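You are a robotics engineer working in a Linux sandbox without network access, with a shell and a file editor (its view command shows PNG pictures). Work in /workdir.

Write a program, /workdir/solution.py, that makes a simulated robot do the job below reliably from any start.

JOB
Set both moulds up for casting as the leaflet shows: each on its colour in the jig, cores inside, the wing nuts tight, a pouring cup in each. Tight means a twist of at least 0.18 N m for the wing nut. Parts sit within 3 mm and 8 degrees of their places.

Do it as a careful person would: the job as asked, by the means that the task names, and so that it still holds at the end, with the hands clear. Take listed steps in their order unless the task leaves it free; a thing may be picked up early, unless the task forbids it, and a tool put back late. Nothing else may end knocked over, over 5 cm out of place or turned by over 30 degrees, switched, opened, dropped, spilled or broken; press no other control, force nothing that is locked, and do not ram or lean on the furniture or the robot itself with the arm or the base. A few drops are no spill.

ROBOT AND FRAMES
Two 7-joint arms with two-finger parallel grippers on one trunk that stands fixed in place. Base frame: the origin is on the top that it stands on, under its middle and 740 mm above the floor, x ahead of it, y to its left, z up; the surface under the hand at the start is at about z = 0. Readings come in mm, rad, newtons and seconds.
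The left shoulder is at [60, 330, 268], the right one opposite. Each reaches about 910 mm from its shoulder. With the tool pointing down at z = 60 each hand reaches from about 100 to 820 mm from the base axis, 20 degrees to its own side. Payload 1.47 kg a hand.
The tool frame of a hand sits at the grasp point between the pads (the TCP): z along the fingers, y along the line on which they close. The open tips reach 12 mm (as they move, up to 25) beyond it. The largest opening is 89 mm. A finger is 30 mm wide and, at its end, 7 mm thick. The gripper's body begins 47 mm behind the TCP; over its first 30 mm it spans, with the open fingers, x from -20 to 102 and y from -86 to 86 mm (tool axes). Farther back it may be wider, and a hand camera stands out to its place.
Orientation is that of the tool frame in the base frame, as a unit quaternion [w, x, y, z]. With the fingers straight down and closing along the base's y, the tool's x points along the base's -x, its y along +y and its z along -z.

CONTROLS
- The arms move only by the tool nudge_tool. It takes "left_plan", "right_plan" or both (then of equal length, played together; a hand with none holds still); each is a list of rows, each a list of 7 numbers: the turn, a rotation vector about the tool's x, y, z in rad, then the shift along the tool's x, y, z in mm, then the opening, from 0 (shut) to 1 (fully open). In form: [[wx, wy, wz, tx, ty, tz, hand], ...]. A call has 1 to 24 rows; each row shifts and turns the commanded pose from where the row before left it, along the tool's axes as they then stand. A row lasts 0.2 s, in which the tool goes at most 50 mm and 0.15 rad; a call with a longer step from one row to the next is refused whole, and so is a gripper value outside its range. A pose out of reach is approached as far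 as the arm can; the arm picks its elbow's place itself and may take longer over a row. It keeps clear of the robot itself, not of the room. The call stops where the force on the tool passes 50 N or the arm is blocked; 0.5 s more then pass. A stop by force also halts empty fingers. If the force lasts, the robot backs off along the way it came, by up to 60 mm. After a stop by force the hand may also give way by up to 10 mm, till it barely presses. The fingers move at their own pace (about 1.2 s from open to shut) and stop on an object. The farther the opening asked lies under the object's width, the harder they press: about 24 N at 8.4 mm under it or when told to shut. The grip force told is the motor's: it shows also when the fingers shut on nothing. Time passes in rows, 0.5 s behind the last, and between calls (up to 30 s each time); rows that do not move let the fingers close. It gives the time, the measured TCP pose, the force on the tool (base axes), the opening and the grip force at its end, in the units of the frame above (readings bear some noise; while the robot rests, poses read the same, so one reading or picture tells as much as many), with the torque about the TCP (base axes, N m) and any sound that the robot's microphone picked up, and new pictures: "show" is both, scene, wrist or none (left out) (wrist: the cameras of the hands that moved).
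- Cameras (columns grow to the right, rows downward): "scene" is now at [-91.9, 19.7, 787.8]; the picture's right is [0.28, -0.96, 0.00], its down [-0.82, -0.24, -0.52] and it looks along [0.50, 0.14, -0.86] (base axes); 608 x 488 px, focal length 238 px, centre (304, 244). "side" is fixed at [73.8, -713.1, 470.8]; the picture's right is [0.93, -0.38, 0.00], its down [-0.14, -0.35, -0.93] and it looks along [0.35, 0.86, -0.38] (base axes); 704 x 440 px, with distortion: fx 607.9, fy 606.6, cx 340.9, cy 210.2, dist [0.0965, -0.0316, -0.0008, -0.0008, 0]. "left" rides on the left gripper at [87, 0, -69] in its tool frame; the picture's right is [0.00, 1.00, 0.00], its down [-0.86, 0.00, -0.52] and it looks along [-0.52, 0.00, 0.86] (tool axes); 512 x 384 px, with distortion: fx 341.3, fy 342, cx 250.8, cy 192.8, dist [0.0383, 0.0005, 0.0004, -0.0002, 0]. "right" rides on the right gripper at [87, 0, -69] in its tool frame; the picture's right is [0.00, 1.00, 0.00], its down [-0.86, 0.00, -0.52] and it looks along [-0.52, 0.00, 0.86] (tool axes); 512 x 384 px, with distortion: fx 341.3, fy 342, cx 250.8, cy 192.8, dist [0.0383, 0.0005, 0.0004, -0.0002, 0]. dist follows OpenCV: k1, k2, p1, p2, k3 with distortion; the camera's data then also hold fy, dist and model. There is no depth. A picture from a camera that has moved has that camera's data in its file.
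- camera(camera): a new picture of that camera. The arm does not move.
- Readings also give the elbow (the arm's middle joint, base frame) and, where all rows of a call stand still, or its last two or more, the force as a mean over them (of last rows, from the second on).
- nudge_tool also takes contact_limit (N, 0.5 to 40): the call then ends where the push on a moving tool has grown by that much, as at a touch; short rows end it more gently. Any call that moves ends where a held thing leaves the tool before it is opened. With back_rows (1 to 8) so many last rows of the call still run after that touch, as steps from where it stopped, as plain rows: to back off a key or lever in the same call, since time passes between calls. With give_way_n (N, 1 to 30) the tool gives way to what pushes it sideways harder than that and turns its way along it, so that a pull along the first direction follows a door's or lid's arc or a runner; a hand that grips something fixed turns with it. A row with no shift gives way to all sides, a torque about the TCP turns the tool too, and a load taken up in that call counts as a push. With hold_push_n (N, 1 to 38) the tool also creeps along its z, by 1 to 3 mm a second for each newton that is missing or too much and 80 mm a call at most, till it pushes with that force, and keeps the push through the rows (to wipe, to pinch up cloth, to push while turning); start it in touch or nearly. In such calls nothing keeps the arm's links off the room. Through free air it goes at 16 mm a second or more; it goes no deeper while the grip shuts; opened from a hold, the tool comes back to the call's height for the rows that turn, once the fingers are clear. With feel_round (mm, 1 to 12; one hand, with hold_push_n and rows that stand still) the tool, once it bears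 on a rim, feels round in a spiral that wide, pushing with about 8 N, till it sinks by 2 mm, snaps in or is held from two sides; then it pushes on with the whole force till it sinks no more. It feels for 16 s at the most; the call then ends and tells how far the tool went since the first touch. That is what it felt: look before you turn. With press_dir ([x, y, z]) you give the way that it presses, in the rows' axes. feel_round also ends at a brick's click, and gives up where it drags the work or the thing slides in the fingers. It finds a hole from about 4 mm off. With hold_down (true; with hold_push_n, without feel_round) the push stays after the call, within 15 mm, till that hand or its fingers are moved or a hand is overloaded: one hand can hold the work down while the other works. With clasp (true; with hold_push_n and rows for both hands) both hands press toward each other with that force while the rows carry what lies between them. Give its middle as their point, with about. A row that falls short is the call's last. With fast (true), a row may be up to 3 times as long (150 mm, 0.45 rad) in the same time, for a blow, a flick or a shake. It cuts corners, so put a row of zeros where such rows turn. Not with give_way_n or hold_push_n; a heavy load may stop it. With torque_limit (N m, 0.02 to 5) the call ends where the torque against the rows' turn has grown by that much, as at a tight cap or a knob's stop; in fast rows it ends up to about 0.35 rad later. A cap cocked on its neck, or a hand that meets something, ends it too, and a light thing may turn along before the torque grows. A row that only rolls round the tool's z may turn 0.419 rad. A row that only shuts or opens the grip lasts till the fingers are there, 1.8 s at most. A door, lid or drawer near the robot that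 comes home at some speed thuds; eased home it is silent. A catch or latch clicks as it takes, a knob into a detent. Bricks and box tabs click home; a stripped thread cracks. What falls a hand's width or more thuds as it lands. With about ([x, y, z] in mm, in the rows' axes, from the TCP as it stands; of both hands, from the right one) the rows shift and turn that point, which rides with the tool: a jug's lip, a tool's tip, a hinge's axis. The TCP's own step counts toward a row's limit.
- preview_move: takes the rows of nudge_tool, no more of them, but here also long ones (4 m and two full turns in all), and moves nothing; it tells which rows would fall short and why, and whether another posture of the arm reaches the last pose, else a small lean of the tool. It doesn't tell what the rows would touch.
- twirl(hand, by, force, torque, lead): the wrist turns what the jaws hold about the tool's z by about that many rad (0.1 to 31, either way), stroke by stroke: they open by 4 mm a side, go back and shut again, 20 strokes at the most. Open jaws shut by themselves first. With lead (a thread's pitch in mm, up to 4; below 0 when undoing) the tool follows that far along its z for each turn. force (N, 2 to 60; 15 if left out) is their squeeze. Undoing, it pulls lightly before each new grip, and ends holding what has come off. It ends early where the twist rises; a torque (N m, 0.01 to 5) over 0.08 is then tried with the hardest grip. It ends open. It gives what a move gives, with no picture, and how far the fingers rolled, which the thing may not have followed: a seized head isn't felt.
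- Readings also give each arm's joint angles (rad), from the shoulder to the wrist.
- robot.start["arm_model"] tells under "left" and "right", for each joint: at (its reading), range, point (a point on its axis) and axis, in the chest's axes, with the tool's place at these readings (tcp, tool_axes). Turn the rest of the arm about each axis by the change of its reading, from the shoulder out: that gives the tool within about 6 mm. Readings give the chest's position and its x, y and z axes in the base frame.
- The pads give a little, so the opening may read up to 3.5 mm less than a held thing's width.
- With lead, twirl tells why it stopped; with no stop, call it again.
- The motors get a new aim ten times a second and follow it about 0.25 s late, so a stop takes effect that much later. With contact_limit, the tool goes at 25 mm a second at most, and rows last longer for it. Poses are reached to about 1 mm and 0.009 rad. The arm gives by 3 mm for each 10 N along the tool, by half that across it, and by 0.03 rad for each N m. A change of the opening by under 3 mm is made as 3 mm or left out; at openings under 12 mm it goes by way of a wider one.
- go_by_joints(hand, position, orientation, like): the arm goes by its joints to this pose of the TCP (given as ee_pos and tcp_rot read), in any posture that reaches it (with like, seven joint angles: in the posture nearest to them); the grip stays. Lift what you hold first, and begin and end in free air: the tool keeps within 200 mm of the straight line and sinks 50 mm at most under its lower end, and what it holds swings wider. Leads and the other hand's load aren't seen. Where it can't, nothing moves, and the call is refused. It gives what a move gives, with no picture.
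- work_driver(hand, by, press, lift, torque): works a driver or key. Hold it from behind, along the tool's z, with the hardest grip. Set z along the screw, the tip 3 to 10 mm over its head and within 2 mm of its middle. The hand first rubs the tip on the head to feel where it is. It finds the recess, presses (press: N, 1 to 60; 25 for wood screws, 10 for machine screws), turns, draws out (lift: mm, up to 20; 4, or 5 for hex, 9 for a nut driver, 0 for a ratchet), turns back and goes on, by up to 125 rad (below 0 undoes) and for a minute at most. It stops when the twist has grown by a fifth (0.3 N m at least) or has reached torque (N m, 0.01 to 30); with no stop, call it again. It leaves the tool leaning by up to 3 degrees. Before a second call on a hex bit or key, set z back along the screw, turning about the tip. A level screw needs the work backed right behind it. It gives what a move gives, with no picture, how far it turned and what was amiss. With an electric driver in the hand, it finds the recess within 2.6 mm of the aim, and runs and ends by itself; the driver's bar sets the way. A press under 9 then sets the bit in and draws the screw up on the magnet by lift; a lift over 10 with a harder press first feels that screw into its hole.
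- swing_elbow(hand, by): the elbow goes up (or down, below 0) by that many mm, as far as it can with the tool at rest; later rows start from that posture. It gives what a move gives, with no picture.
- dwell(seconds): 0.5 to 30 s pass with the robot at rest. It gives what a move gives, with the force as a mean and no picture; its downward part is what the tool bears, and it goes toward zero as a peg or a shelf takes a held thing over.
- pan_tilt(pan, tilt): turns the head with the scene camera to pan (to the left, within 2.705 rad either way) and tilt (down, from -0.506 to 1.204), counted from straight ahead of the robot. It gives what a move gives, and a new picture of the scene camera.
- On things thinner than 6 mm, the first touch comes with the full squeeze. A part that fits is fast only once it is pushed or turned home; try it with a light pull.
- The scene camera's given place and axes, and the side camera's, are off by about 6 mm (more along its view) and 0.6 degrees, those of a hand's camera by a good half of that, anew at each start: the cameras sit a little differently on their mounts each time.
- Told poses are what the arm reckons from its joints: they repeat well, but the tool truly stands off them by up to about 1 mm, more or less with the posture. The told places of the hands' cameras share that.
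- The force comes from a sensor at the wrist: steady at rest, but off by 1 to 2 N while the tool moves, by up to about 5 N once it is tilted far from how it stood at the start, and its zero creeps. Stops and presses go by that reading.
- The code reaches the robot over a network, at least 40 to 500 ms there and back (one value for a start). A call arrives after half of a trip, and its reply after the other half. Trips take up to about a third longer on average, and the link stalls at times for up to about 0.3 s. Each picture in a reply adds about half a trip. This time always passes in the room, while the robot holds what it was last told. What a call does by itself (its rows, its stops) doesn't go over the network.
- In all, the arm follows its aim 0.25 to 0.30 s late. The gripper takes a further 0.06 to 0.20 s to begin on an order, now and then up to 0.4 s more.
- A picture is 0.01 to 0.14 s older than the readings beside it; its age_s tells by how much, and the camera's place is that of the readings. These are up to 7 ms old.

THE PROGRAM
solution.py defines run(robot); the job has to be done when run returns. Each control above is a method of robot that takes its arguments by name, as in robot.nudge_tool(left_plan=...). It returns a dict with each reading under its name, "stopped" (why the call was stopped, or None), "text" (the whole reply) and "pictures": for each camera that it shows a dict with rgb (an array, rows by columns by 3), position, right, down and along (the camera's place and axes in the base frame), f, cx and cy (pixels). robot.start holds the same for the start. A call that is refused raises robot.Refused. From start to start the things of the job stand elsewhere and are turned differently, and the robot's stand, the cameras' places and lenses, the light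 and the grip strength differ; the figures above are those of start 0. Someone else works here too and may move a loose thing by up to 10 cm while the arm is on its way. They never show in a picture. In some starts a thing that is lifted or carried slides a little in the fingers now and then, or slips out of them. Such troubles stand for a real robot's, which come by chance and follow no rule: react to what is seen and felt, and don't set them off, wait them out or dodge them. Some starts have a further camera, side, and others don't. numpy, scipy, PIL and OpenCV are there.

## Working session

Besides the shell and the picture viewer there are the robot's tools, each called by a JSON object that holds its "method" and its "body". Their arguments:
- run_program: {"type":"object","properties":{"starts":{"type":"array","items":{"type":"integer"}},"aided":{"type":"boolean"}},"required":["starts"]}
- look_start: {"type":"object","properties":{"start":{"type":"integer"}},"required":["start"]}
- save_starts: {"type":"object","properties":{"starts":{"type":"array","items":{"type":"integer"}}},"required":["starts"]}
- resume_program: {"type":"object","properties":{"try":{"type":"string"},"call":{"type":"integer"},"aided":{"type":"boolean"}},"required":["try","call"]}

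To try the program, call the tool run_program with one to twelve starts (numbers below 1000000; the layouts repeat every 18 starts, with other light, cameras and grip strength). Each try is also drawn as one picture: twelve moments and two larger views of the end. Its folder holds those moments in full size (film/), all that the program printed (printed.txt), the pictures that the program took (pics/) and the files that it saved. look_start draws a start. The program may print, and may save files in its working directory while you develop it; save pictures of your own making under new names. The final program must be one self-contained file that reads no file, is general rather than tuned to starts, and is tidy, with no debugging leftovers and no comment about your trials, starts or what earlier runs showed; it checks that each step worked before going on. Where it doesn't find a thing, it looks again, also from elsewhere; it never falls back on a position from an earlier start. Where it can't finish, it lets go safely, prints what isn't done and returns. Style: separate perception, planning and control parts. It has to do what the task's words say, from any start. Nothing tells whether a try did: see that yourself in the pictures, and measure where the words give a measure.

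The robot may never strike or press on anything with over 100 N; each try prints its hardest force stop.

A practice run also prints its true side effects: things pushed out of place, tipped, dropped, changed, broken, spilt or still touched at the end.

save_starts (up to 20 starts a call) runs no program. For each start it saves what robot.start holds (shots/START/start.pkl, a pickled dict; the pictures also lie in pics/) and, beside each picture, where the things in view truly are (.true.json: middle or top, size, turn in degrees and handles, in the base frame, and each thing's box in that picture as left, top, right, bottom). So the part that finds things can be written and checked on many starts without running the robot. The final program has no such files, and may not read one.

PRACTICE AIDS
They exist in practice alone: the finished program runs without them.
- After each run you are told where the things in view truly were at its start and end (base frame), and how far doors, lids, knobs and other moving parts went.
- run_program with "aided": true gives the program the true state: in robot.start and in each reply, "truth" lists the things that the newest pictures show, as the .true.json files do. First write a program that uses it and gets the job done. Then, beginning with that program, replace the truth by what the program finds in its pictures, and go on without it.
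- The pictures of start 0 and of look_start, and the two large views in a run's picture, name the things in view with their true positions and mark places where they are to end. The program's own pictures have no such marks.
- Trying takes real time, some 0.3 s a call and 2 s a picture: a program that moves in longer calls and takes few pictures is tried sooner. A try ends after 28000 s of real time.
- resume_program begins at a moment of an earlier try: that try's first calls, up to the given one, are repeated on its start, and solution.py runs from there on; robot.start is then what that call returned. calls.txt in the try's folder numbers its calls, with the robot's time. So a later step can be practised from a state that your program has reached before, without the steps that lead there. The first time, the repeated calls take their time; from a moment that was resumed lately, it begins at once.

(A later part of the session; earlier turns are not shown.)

{"method": "run_program", "body": {"starts": [116,117,118,119,121,123]}}

```text
start 116: the program ran to its end; ended at 917 s after 534 calls; force stops 0; side effects: none; picture: runs/053_start116/film.png
truly, at the start (base frame, mm): lower green mould half middle [199.0, 39.0, 22.0], turned 65.0 degrees; upper green mould half middle [229.0, 392.0, 19.0], turned -109.0 degrees; small brass core middle [494.0, 332.0, 19.0], turned -108.0 degrees; small brass core middle [389.0, 269.0, 19.0], turned -65.0 degrees; lower pink mould half middle [285.0, -55.0, 22.0], turned -90.0 degrees; upper pink mould half middle [285.0, -145.0, 19.0], turned -90.0 degrees; large brass core middle [358.0, -217.0, 19.0], turned -162.0 degrees; clamp bar middle [445.0, 120.0, 14.0], turned -90.0 degrees; pouring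 cup middle [352.0, 516.0, 30.0], turned -159.0 degrees; pouring cup middle [504.0, -189.0, 30.0], turned -28.0 degrees; wing nut middle [285.0, 465.0, 20.0], turned -90.0 degrees; wing nut middle [478.0, -100.0, 20.0], turned 111.0 degrees; casting jig middle [320.0, 120.0, 44.0], turned -90.0 degrees; black project board middle [345.0, 120.0, 11.0], turned -90.0 degrees; casting leaflet middle [630.0, 120.0, 133.0], turned -90.0 degrees
truly, at the end (base frame, mm): lower green mould half middle [321.0, 156.0, 36.0], turned 90.0 degrees; upper green mould half middle [321.0, 156.0, 53.0], turned -91.0 degrees; small brass core middle [302.0, 156.0, 45.0], turned -98.0 degrees; small brass core middle [340.0, 155.0, 45.0], turned -88.0 degrees; lower pink mould half middle [320.0, 84.0, 36.0], turned -91.0 degrees; upper pink mould half middle [320.0, 84.0, 53.0], turned -91.0 degrees; large brass core middle [321.0, 84.0, 45.0], turned -107.0 degrees; clamp bar middle [320.0, 119.0, 68.0], turned -91.0 degrees; pouring cup middle [320.0, 156.0, 78.0], turned 147.0 degrees; pouring cup middle [320.0, 83.0, 78.0], turned 34.0 degrees; wing nut middle [321.0, 210.0, 84.0], turned 99.0 degrees; wing nut middle [320.0, 30.0, 84.0], turned -111.0 degrees; blue t-shirt middle [497.0, 673.0, 44.0], its own corners (two of the hem, then the upper outer ends) [[489.0, 767.0, 3.0], [515.0, 663.0, 2.0], [368.0, 754.0, 12.0], [557.0, 742.0, 1.0]], the middle of its top edge [465.0, 563.0, 5.0], 12% lying open
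The wing nut resists a twist of 0.34 N m.
The wing nut resists a twist of 0.46 N m.

start 117: the program ran to its end; ended at 921 s after 533 calls; force stops 0; side effects: none; picture: runs/053_start117/film.png
truly, at the start (base frame, mm): lower green mould half middle [222.0, -23.0, 22.0], turned -9.0 degrees; upper green mould half middle [210.0, 308.0, 19.0], turned -37.0 degrees; small brass core middle [350.0, 168.0, 19.0], turned -123.0 degrees; small brass core middle [449.0, 288.0, 19.0], turned 34.0 degrees; lower pink mould half middle [285.0, -155.0, 22.0], turned -90.0 degrees; upper pink mould half middle [285.0, -245.0, 19.0], turned -90.0 degrees; large brass core middle [377.0, -224.0, 19.0], turned 125.0 degrees; clamp bar middle [489.0, 74.0, 14.0], turned 89.0 degrees; pouring cup middle [456.0, 372.0, 30.0], turned -177.0 degrees; pouring cup middle [390.0, -147.0, 30.0], turned -41.0 degrees; wing nut middle [285.0, 365.0, 20.0], turned -90.0 degrees; wing nut middle [456.0, -314.0, 20.0], turned 179.0 degrees; casting jig middle [320.0, 20.0, 44.0], turned -90.0 degrees; black project board middle [345.0, 20.0, 11.0], turned -90.0 degrees; casting leaflet middle [630.0, 20.0, 133.0], turned -90.0 degrees
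truly, at the end (base frame, mm): lower green mould half middle [321.0, 56.0, 36.0], turned -90.0 degrees; upper green mould half middle [321.0, 56.0, 53.0], turned -91.0 degrees; small brass core middle [340.0, 56.0, 45.0], turned -156.0 degrees; small brass core middle [302.0, 56.0, 45.0], turned 13.0 degrees; lower pink mould half middle [320.0, -16.0, 36.0], turned -90.0 degrees; upper pink mould half middle [320.0, -16.0, 53.0], turned -90.0 degrees; large brass core middle [320.0, -16.0, 45.0], turned 179.0 degrees; clamp bar middle [321.0, 20.0, 68.0], turned 90.0 degrees; pouring cup middle [320.0, -16.0, 78.0], turned 124.0 degrees; pouring cup middle [321.0, 56.0, 78.0], turned 20.0 degrees; wing nut middle [320.0, 110.0, 84.0], turned 84.0 degrees; wing nut middle [320.0, -70.0, 84.0], turned -11.0 degrees; blue t-shirt middle [497.0, 573.0, 44.0], its own corners (two of the hem, then the upper outer ends) [[489.0, 667.0, 3.0], [515.0, 563.0, 2.0], [369.0, 654.0, 12.0], [557.0, 642.0, 1.0]], the middle of its top edge [466.0, 463.0, 5.0], 12% lying open
The wing nut resists a twist of 0.34 N m.
The wing nut resists a twist of 0.37 N m.

start 118: the program ran to its end; ended at 1160 s after 532 calls; force stops 0; side effects: none; picture: runs/053_start118/film.png
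truly, at the start (base frame, mm): lower green mould half middle [238.0, 187.0, 22.0], turned -77.0 degrees; upper green mould half middle [202.0, 306.0, 19.0], turned -63.0 degrees; small brass core middle [419.0, 250.0, 19.0], turned -72.0 degrees; small brass core middle [362.0, 166.0, 19.0], turned 33.0 degrees; lower pink mould half middle [285.0, -155.0, 22.0], turned -90.0 degrees; upper pink mould half middle [274.0, -242.0, 19.0], turned 33.0 degrees; large brass core middle [282.0, -343.0, 19.0], turned -2.0 degrees; clamp bar middle [484.0, 71.0, 14.0], turned -95.0 degrees; pouring cup middle [339.0, 414.0, 30.0], turned 14.0 degrees; pouring cup middle [452.0, -131.0, 30.0], turned -83.0 degrees; wing nut middle [285.0, 302.0, 20.0], turned -127.0 degrees; wing nut middle [353.0, -362.0, 20.0], turned 91.0 degrees; casting leaflet middle [630.0, 20.0, 133.0], turned -90.0 degrees; casting jig middle [320.0, 20.0, 44.0], turned -90.0 degrees; black project board middle [345.0, 20.0, 11.0], turned -90.0 degrees
truly, at the end (base frame, mm): lower green mould half middle [321.0, 56.0, 36.0], turned -90.0 degrees; upper green mould half middle [321.0, 56.0, 53.0], turned -90.0 degrees; small brass core middle [303.0, 56.0, 45.0], turned -75.0 degrees; small brass core middle [340.0, 56.0, 45.0], turned -21.0 degrees; lower pink mould half middle [321.0, -15.0, 36.0], turned -90.0 degrees; upper pink mould half middle [321.0, -15.0, 53.0], turned 90.0 degrees; large brass core middle [321.0, -15.0, 45.0], turned 52.0 degrees; clamp bar middle [321.0, 21.0, 68.0], turned -90.0 degrees; pouring cup middle [321.0, -15.0, 78.0], turned -68.0 degrees; pouring cup middle [321.0, 56.0, 78.0], turned -24.0 degrees; wing nut middle [321.0, 111.0, 84.0], turned -97.0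 degrees; wing nut middle [321.0, -69.0, 84.0], turned -11.0 degrees; blue t-shirt middle [497.0, 573.0, 44.0], its own corners (two of the hem, then the upper outer ends) [[489.0, 667.0, 3.0], [515.0, 563.0, 2.0], [369.0, 654.0, 12.0], [557.0, 642.0, 1.0]], the middle of its top edge [466.0, 463.0, 5.0], 12% lying open
The wing nut resists a twist of 0.36 N m.
The wing nut resists a twist of 0.41 N m.

start 119: the program ran to its end; ended at 1172 s after 597 calls; force stops 0; side effects: none; picture: runs/053_start119/film.png
truly, at the start (base frame, mm): lower green mould half middle [285.0, 95.0, 22.0], turned -90.0 degrees; upper green mould half middle [213.0, 241.0, 19.0], turned 162.0 degrees; small brass core middle [449.0, 84.0, 19.0], turned -146.0 degrees; small brass core middle [496.0, 214.0, 19.0], turned -147.0 degrees; lower pink mould half middle [285.0, -255.0, 22.0], turned -90.0 degrees; upper pink mould half middle [274.0, -405.0, 19.0], turned 70.0 degrees; large brass core middle [522.0, -282.0, 12.0], turned -89.0 degrees; clamp bar middle [445.0, -80.0, 14.0], turned -90.0 degrees; pouring cup middle [355.0, 341.0, 12.0], turned 118.0 degrees; pouring cup middle [392.0, -243.0, 30.0], turned -44.0 degrees; wing nut middle [285.0, 265.0, 20.0], turned -90.0 degrees; wing nut middle [460.0, -378.0, 20.0], turned 159.0 degrees; casting leaflet middle [630.0, -80.0, 133.0], turned -90.0 degrees; casting jig middle [320.0, -80.0, 44.0], turned -90.0 degrees; black project board middle [345.0, -80.0, 11.0], turned -90.0 degrees; blue t-shirt middle [497.0, 473.0, 44.0], its own corners (two of the hem, then the upper outer ends) [[489.0, 567.0, 3.0], [516.0, 463.0, 2.0], [369.0, 554.0, 12.0], [557.0, 542.0, 1.0]], the middle of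 its top edge [466.0, 363.0, 5.0], 12% lying open
truly, at the end (base frame, mm): lower green mould half middle [321.0, -44.0, 36.0], turned -90.0 degrees; upper green mould half middle [321.0, -44.0, 53.0], turned 90.0 degrees; small brass core middle [340.0, -44.0, 45.0], turned 164.0 degrees; small brass core middle [302.0, -44.0, 45.0], turned -161.0 degrees; lower pink mould half middle [320.0, -116.0, 36.0], turned -90.0 degrees; upper pink mould half middle [320.0, -116.0, 53.0], turned 90.0 degrees; large brass core middle [320.0, -116.0, 45.0], turned -179.0 degrees; clamp bar middle [321.0, -79.0, 68.0], turned -90.0 degrees; pouring cup middle [321.0, -116.0, 78.0], turned -48.0 degrees; pouring cup middle [320.0, -44.0, 78.0], turned 9.0 degrees; wing nut middle [321.0, 10.0, 84.0], turned 69.0 degrees; wing nut middle [320.0, -170.0, 84.0], turned -26.0 degrees; blue t-shirt middle [497.0, 473.0, 44.0], its own corners (two of the hem, then the upper outer ends) [[489.0, 567.0, 3.0], [516.0, 463.0, 2.0], [369.0, 554.0, 12.0], [557.0, 542.0, 1.0]], the middle of its top edge [466.0, 363.0, 5.0], 12% lying open
Setback: the large brass core has to be taken in another way.
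The wing nut resists a twist of 0.33 N m.
The wing nut resists a twist of 0.35 N m.

start 121: the program ran to its end; ended at 925 s after 545 calls; force stops 0; side effects: none; picture: runs/053_start121/film.png
truly, at the start (base frame, mm): lower green mould half middle [279.0, 319.0, 22.0], turned 94.0 degrees; upper green mould half middle [285.0, 385.0, 19.0], turned -90.0 degrees; small brass core middle [430.0, 230.0, 19.0], turned -72.0 degrees; small brass core middle [356.0, 311.0, 19.0], turned -137.0 degrees; lower pink mould half middle [269.0, -35.0, 22.0], turned -100.0 degrees; upper pink mould half middle [285.0, -145.0, 19.0], turned -90.0 degrees; large brass core middle [279.0, -276.0, 19.0], turned -92.0 degrees; clamp bar middle [482.0, 99.0, 14.0], turned -87.0 degrees; pouring cup middle [458.0, 434.0, 30.0], turned -96.0 degrees; pouring cup middle [485.0, -81.0, 30.0], turned -114.0 degrees; wing nut middle [233.0, 475.0, 20.0], turned 47.0 degrees; wing nut middle [390.0, -238.0, 20.0], turned -102.0 degrees; casting jig middle [320.0, 120.0, 44.0], turned -90.0 degrees; black project board middle [345.0, 120.0, 11.0], turned -90.0 degrees; casting leaflet middle [630.0, 120.0, 133.0], turned -90.0 degrees
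truly, at the end (base frame, mm): lower green mould half middle [321.0, 157.0, 36.0], turned 90.0 degrees; upper green mould half middle [321.0, 157.0, 53.0], turned -90.0 degrees; small brass core middle [341.0, 157.0, 45.0], turned -78.0 degrees; small brass core middle [302.0, 157.0, 45.0], turned -150.0 degrees; lower pink mould half middle [322.0, 85.0, 36.0], turned -90.0 degrees; upper pink mould half middle [322.0, 85.0, 53.0], turned -90.0 degrees; large brass core middle [322.0, 85.0, 45.0], turned -17.0 degrees; clamp bar middle [321.0, 120.0, 68.0], turned -90.0 degrees; pouring cup middle [322.0, 85.0, 78.0], turned -171.0 degrees; pouring cup middle [321.0, 157.0, 78.0], turned -64.0 degrees; wing nut middle [321.0, 211.0, 84.0], turned 112.0 degrees; wing nut middle [322.0, 31.0, 84.0], turned -6.0 degrees; blue t-shirt middle [497.0, 673.0, 44.0], its own corners (two of the hem, then the upper outer ends) [[489.0, 767.0, 3.0], [515.0, 663.0, 2.0], [368.0, 754.0, 12.0], [557.0, 742.0, 1.0]], the middle of its top edge [465.0, 563.0, 5.0], 12% lying open
Setback: the small brass core slipped out of the fingers.
The wing nut resists a twist of 0.32 N m.
The wing nut resists a twist of 0.39 N m.

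start 123: the program ran to its end; ended at 971 s after 532 calls; force stops 0; side effects: none; picture: runs/053_start123/film.png
truly, at the start (base frame, mm): lower green mould half middle [234.0, 97.0, 22.0], turned 76.0 degrees; upper green mould half middle [189.0, 224.0, 19.0], turned 121.0 degrees; small brass core middle [492.0, -142.0, 19.0], turned -6.0 degrees; small brass core middle [302.0, 98.0, 19.0], turned 14.0 degrees; lower pink mould half middle [285.0, -255.0, 22.0], turned -90.0 degrees; upper pink mould half middle [285.0, -345.0, 19.0], turned -90.0 degrees; large brass core middle [414.0, -309.0, 19.0], turned -25.0 degrees; clamp bar middle [428.0, -99.0, 14.0], turned -90.0 degrees; pouring cup middle [444.0, 291.0, 30.0], turned -43.0 degrees; pouring cup middle [424.0, -487.0, 21.0], turned 155.0 degrees; wing nut middle [285.0, 191.0, 20.0], turned -36.0 degrees; wing nut middle [452.0, -387.0, 20.0], turned 64.0 degrees; casting leaflet middle [630.0, -80.0, 133.0], turned -90.0 degrees; black project board middle [345.0, -80.0, 11.0], turned -90.0 degrees; casting jig middle [320.0, -80.0, 44.0], turned -90.0 degrees
truly, at the end (base frame, mm): lower green mould half middle [320.0, -43.0, 36.0], turned 90.0 degrees; upper green mould half middle [320.0, -43.0, 53.0], turned 90.0 degrees; small brass core middle [301.0, -43.0, 45.0], turned 63.0 degrees; small brass core middle [339.0, -43.0, 45.0], turned 103.0 degrees; lower pink mould half middle [320.0, -115.0, 36.0], turned -90.0 degrees; upper pink mould half middle [320.0, -115.0, 53.0], turned -90.0 degrees; large brass core middle [320.0, -115.0, 45.0], turned 5.0 degrees; clamp bar middle [320.0, -79.0, 68.0], turned -90.0 degrees; pouring cup middle [320.0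, -43.0, 78.0], turned -116.0 degrees; pouring cup middle [320.0, -115.0, 78.0], turned -128.0 degrees; wing nut middle [320.0, 10.0, 84.0], turned 73.0 degrees; wing nut middle [320.0, -170.0, 84.0], turned 153.0 degrees; blue t-shirt middle [497.0, 473.0, 44.0], its own corners (two of the hem, then the upper outer ends) [[489.0, 567.0, 3.0], [516.0, 463.0, 2.0], [369.0, 554.0, 12.0], [557.0, 542.0, 1.0]], the middle of its top edge [466.0, 363.0, 5.0], 12% lying open
The wing nut resists a twist of 0.37 N m.
The wing nut resists a twist of 0.35 N m.
```

```bash
cd /workdir && cmp solution.py runs/053_start123/solution.py && cmp solution.py runs/051_start109/solution.py && echo same-file; for k in "slipped" "met something" "isn't where" "didn't get" "another way" "Not done\|Stopped"; do echo "$k: $(cat runs/05[123]_*/printed.txt | grep -ac "$k") times in $(grep -al "$k" runs/05[123]_*/printed.txt | wc -l) tries"; done; cat runs/05[123]_*/printed.txt | grep -ao "twist of [0-9.]*" | sort | sed -n '1p;$p'; cat runs/05[123]_*/printed.txt | grep -ac "twist of"; grep -nE "open\(|pickle|truth|LOG|TODO|start [0-9]|trial|debug" solution.py; grep -n "^import\|^from" solution.py; sed -n 1,10p solution.py
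```

```text
same-file
slipped: 8 times in 7 tries
met something: 2 times in 2 tries
isn't where: 6 times in 5 tries
didn't get: 3 times in 2 tries
another way: 2 times in 2 tries
Not done\|Stopped: 0 times in 0 tries
twist of 0.32
twist of 0.46
36
10:import itertools
11:from collections import Counter
12:from dataclasses import dataclass, field, replace
13:from functools import cached_property, lru_cache, partial
15:import cv2
16:import numpy as np
17:from scipy.ndimage import map_coordinates
18:from scipy.optimize import least_squares
19:from scipy.spatial import ConvexHull
20:from scipy.spatial.transform import Rotation
"""Sets two moulds up for casting in the jig, in the order of the leaflet.

Lengths are in mm and angles in rad. A pose is a 4 x 4 matrix in the base frame.
The sections are: geometry, models, perception, planning, control and the job.

Both hand cameras are calibrated on the jig and then survey the bench. Each part is fitted again from close by,
taken, sighted between the fingers, lowered into its seat by touch, and looked at once it is let go.
A part that has been moved, has slipped or has fallen over is looked for, and set upright if need be.
"""
import itertools
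```

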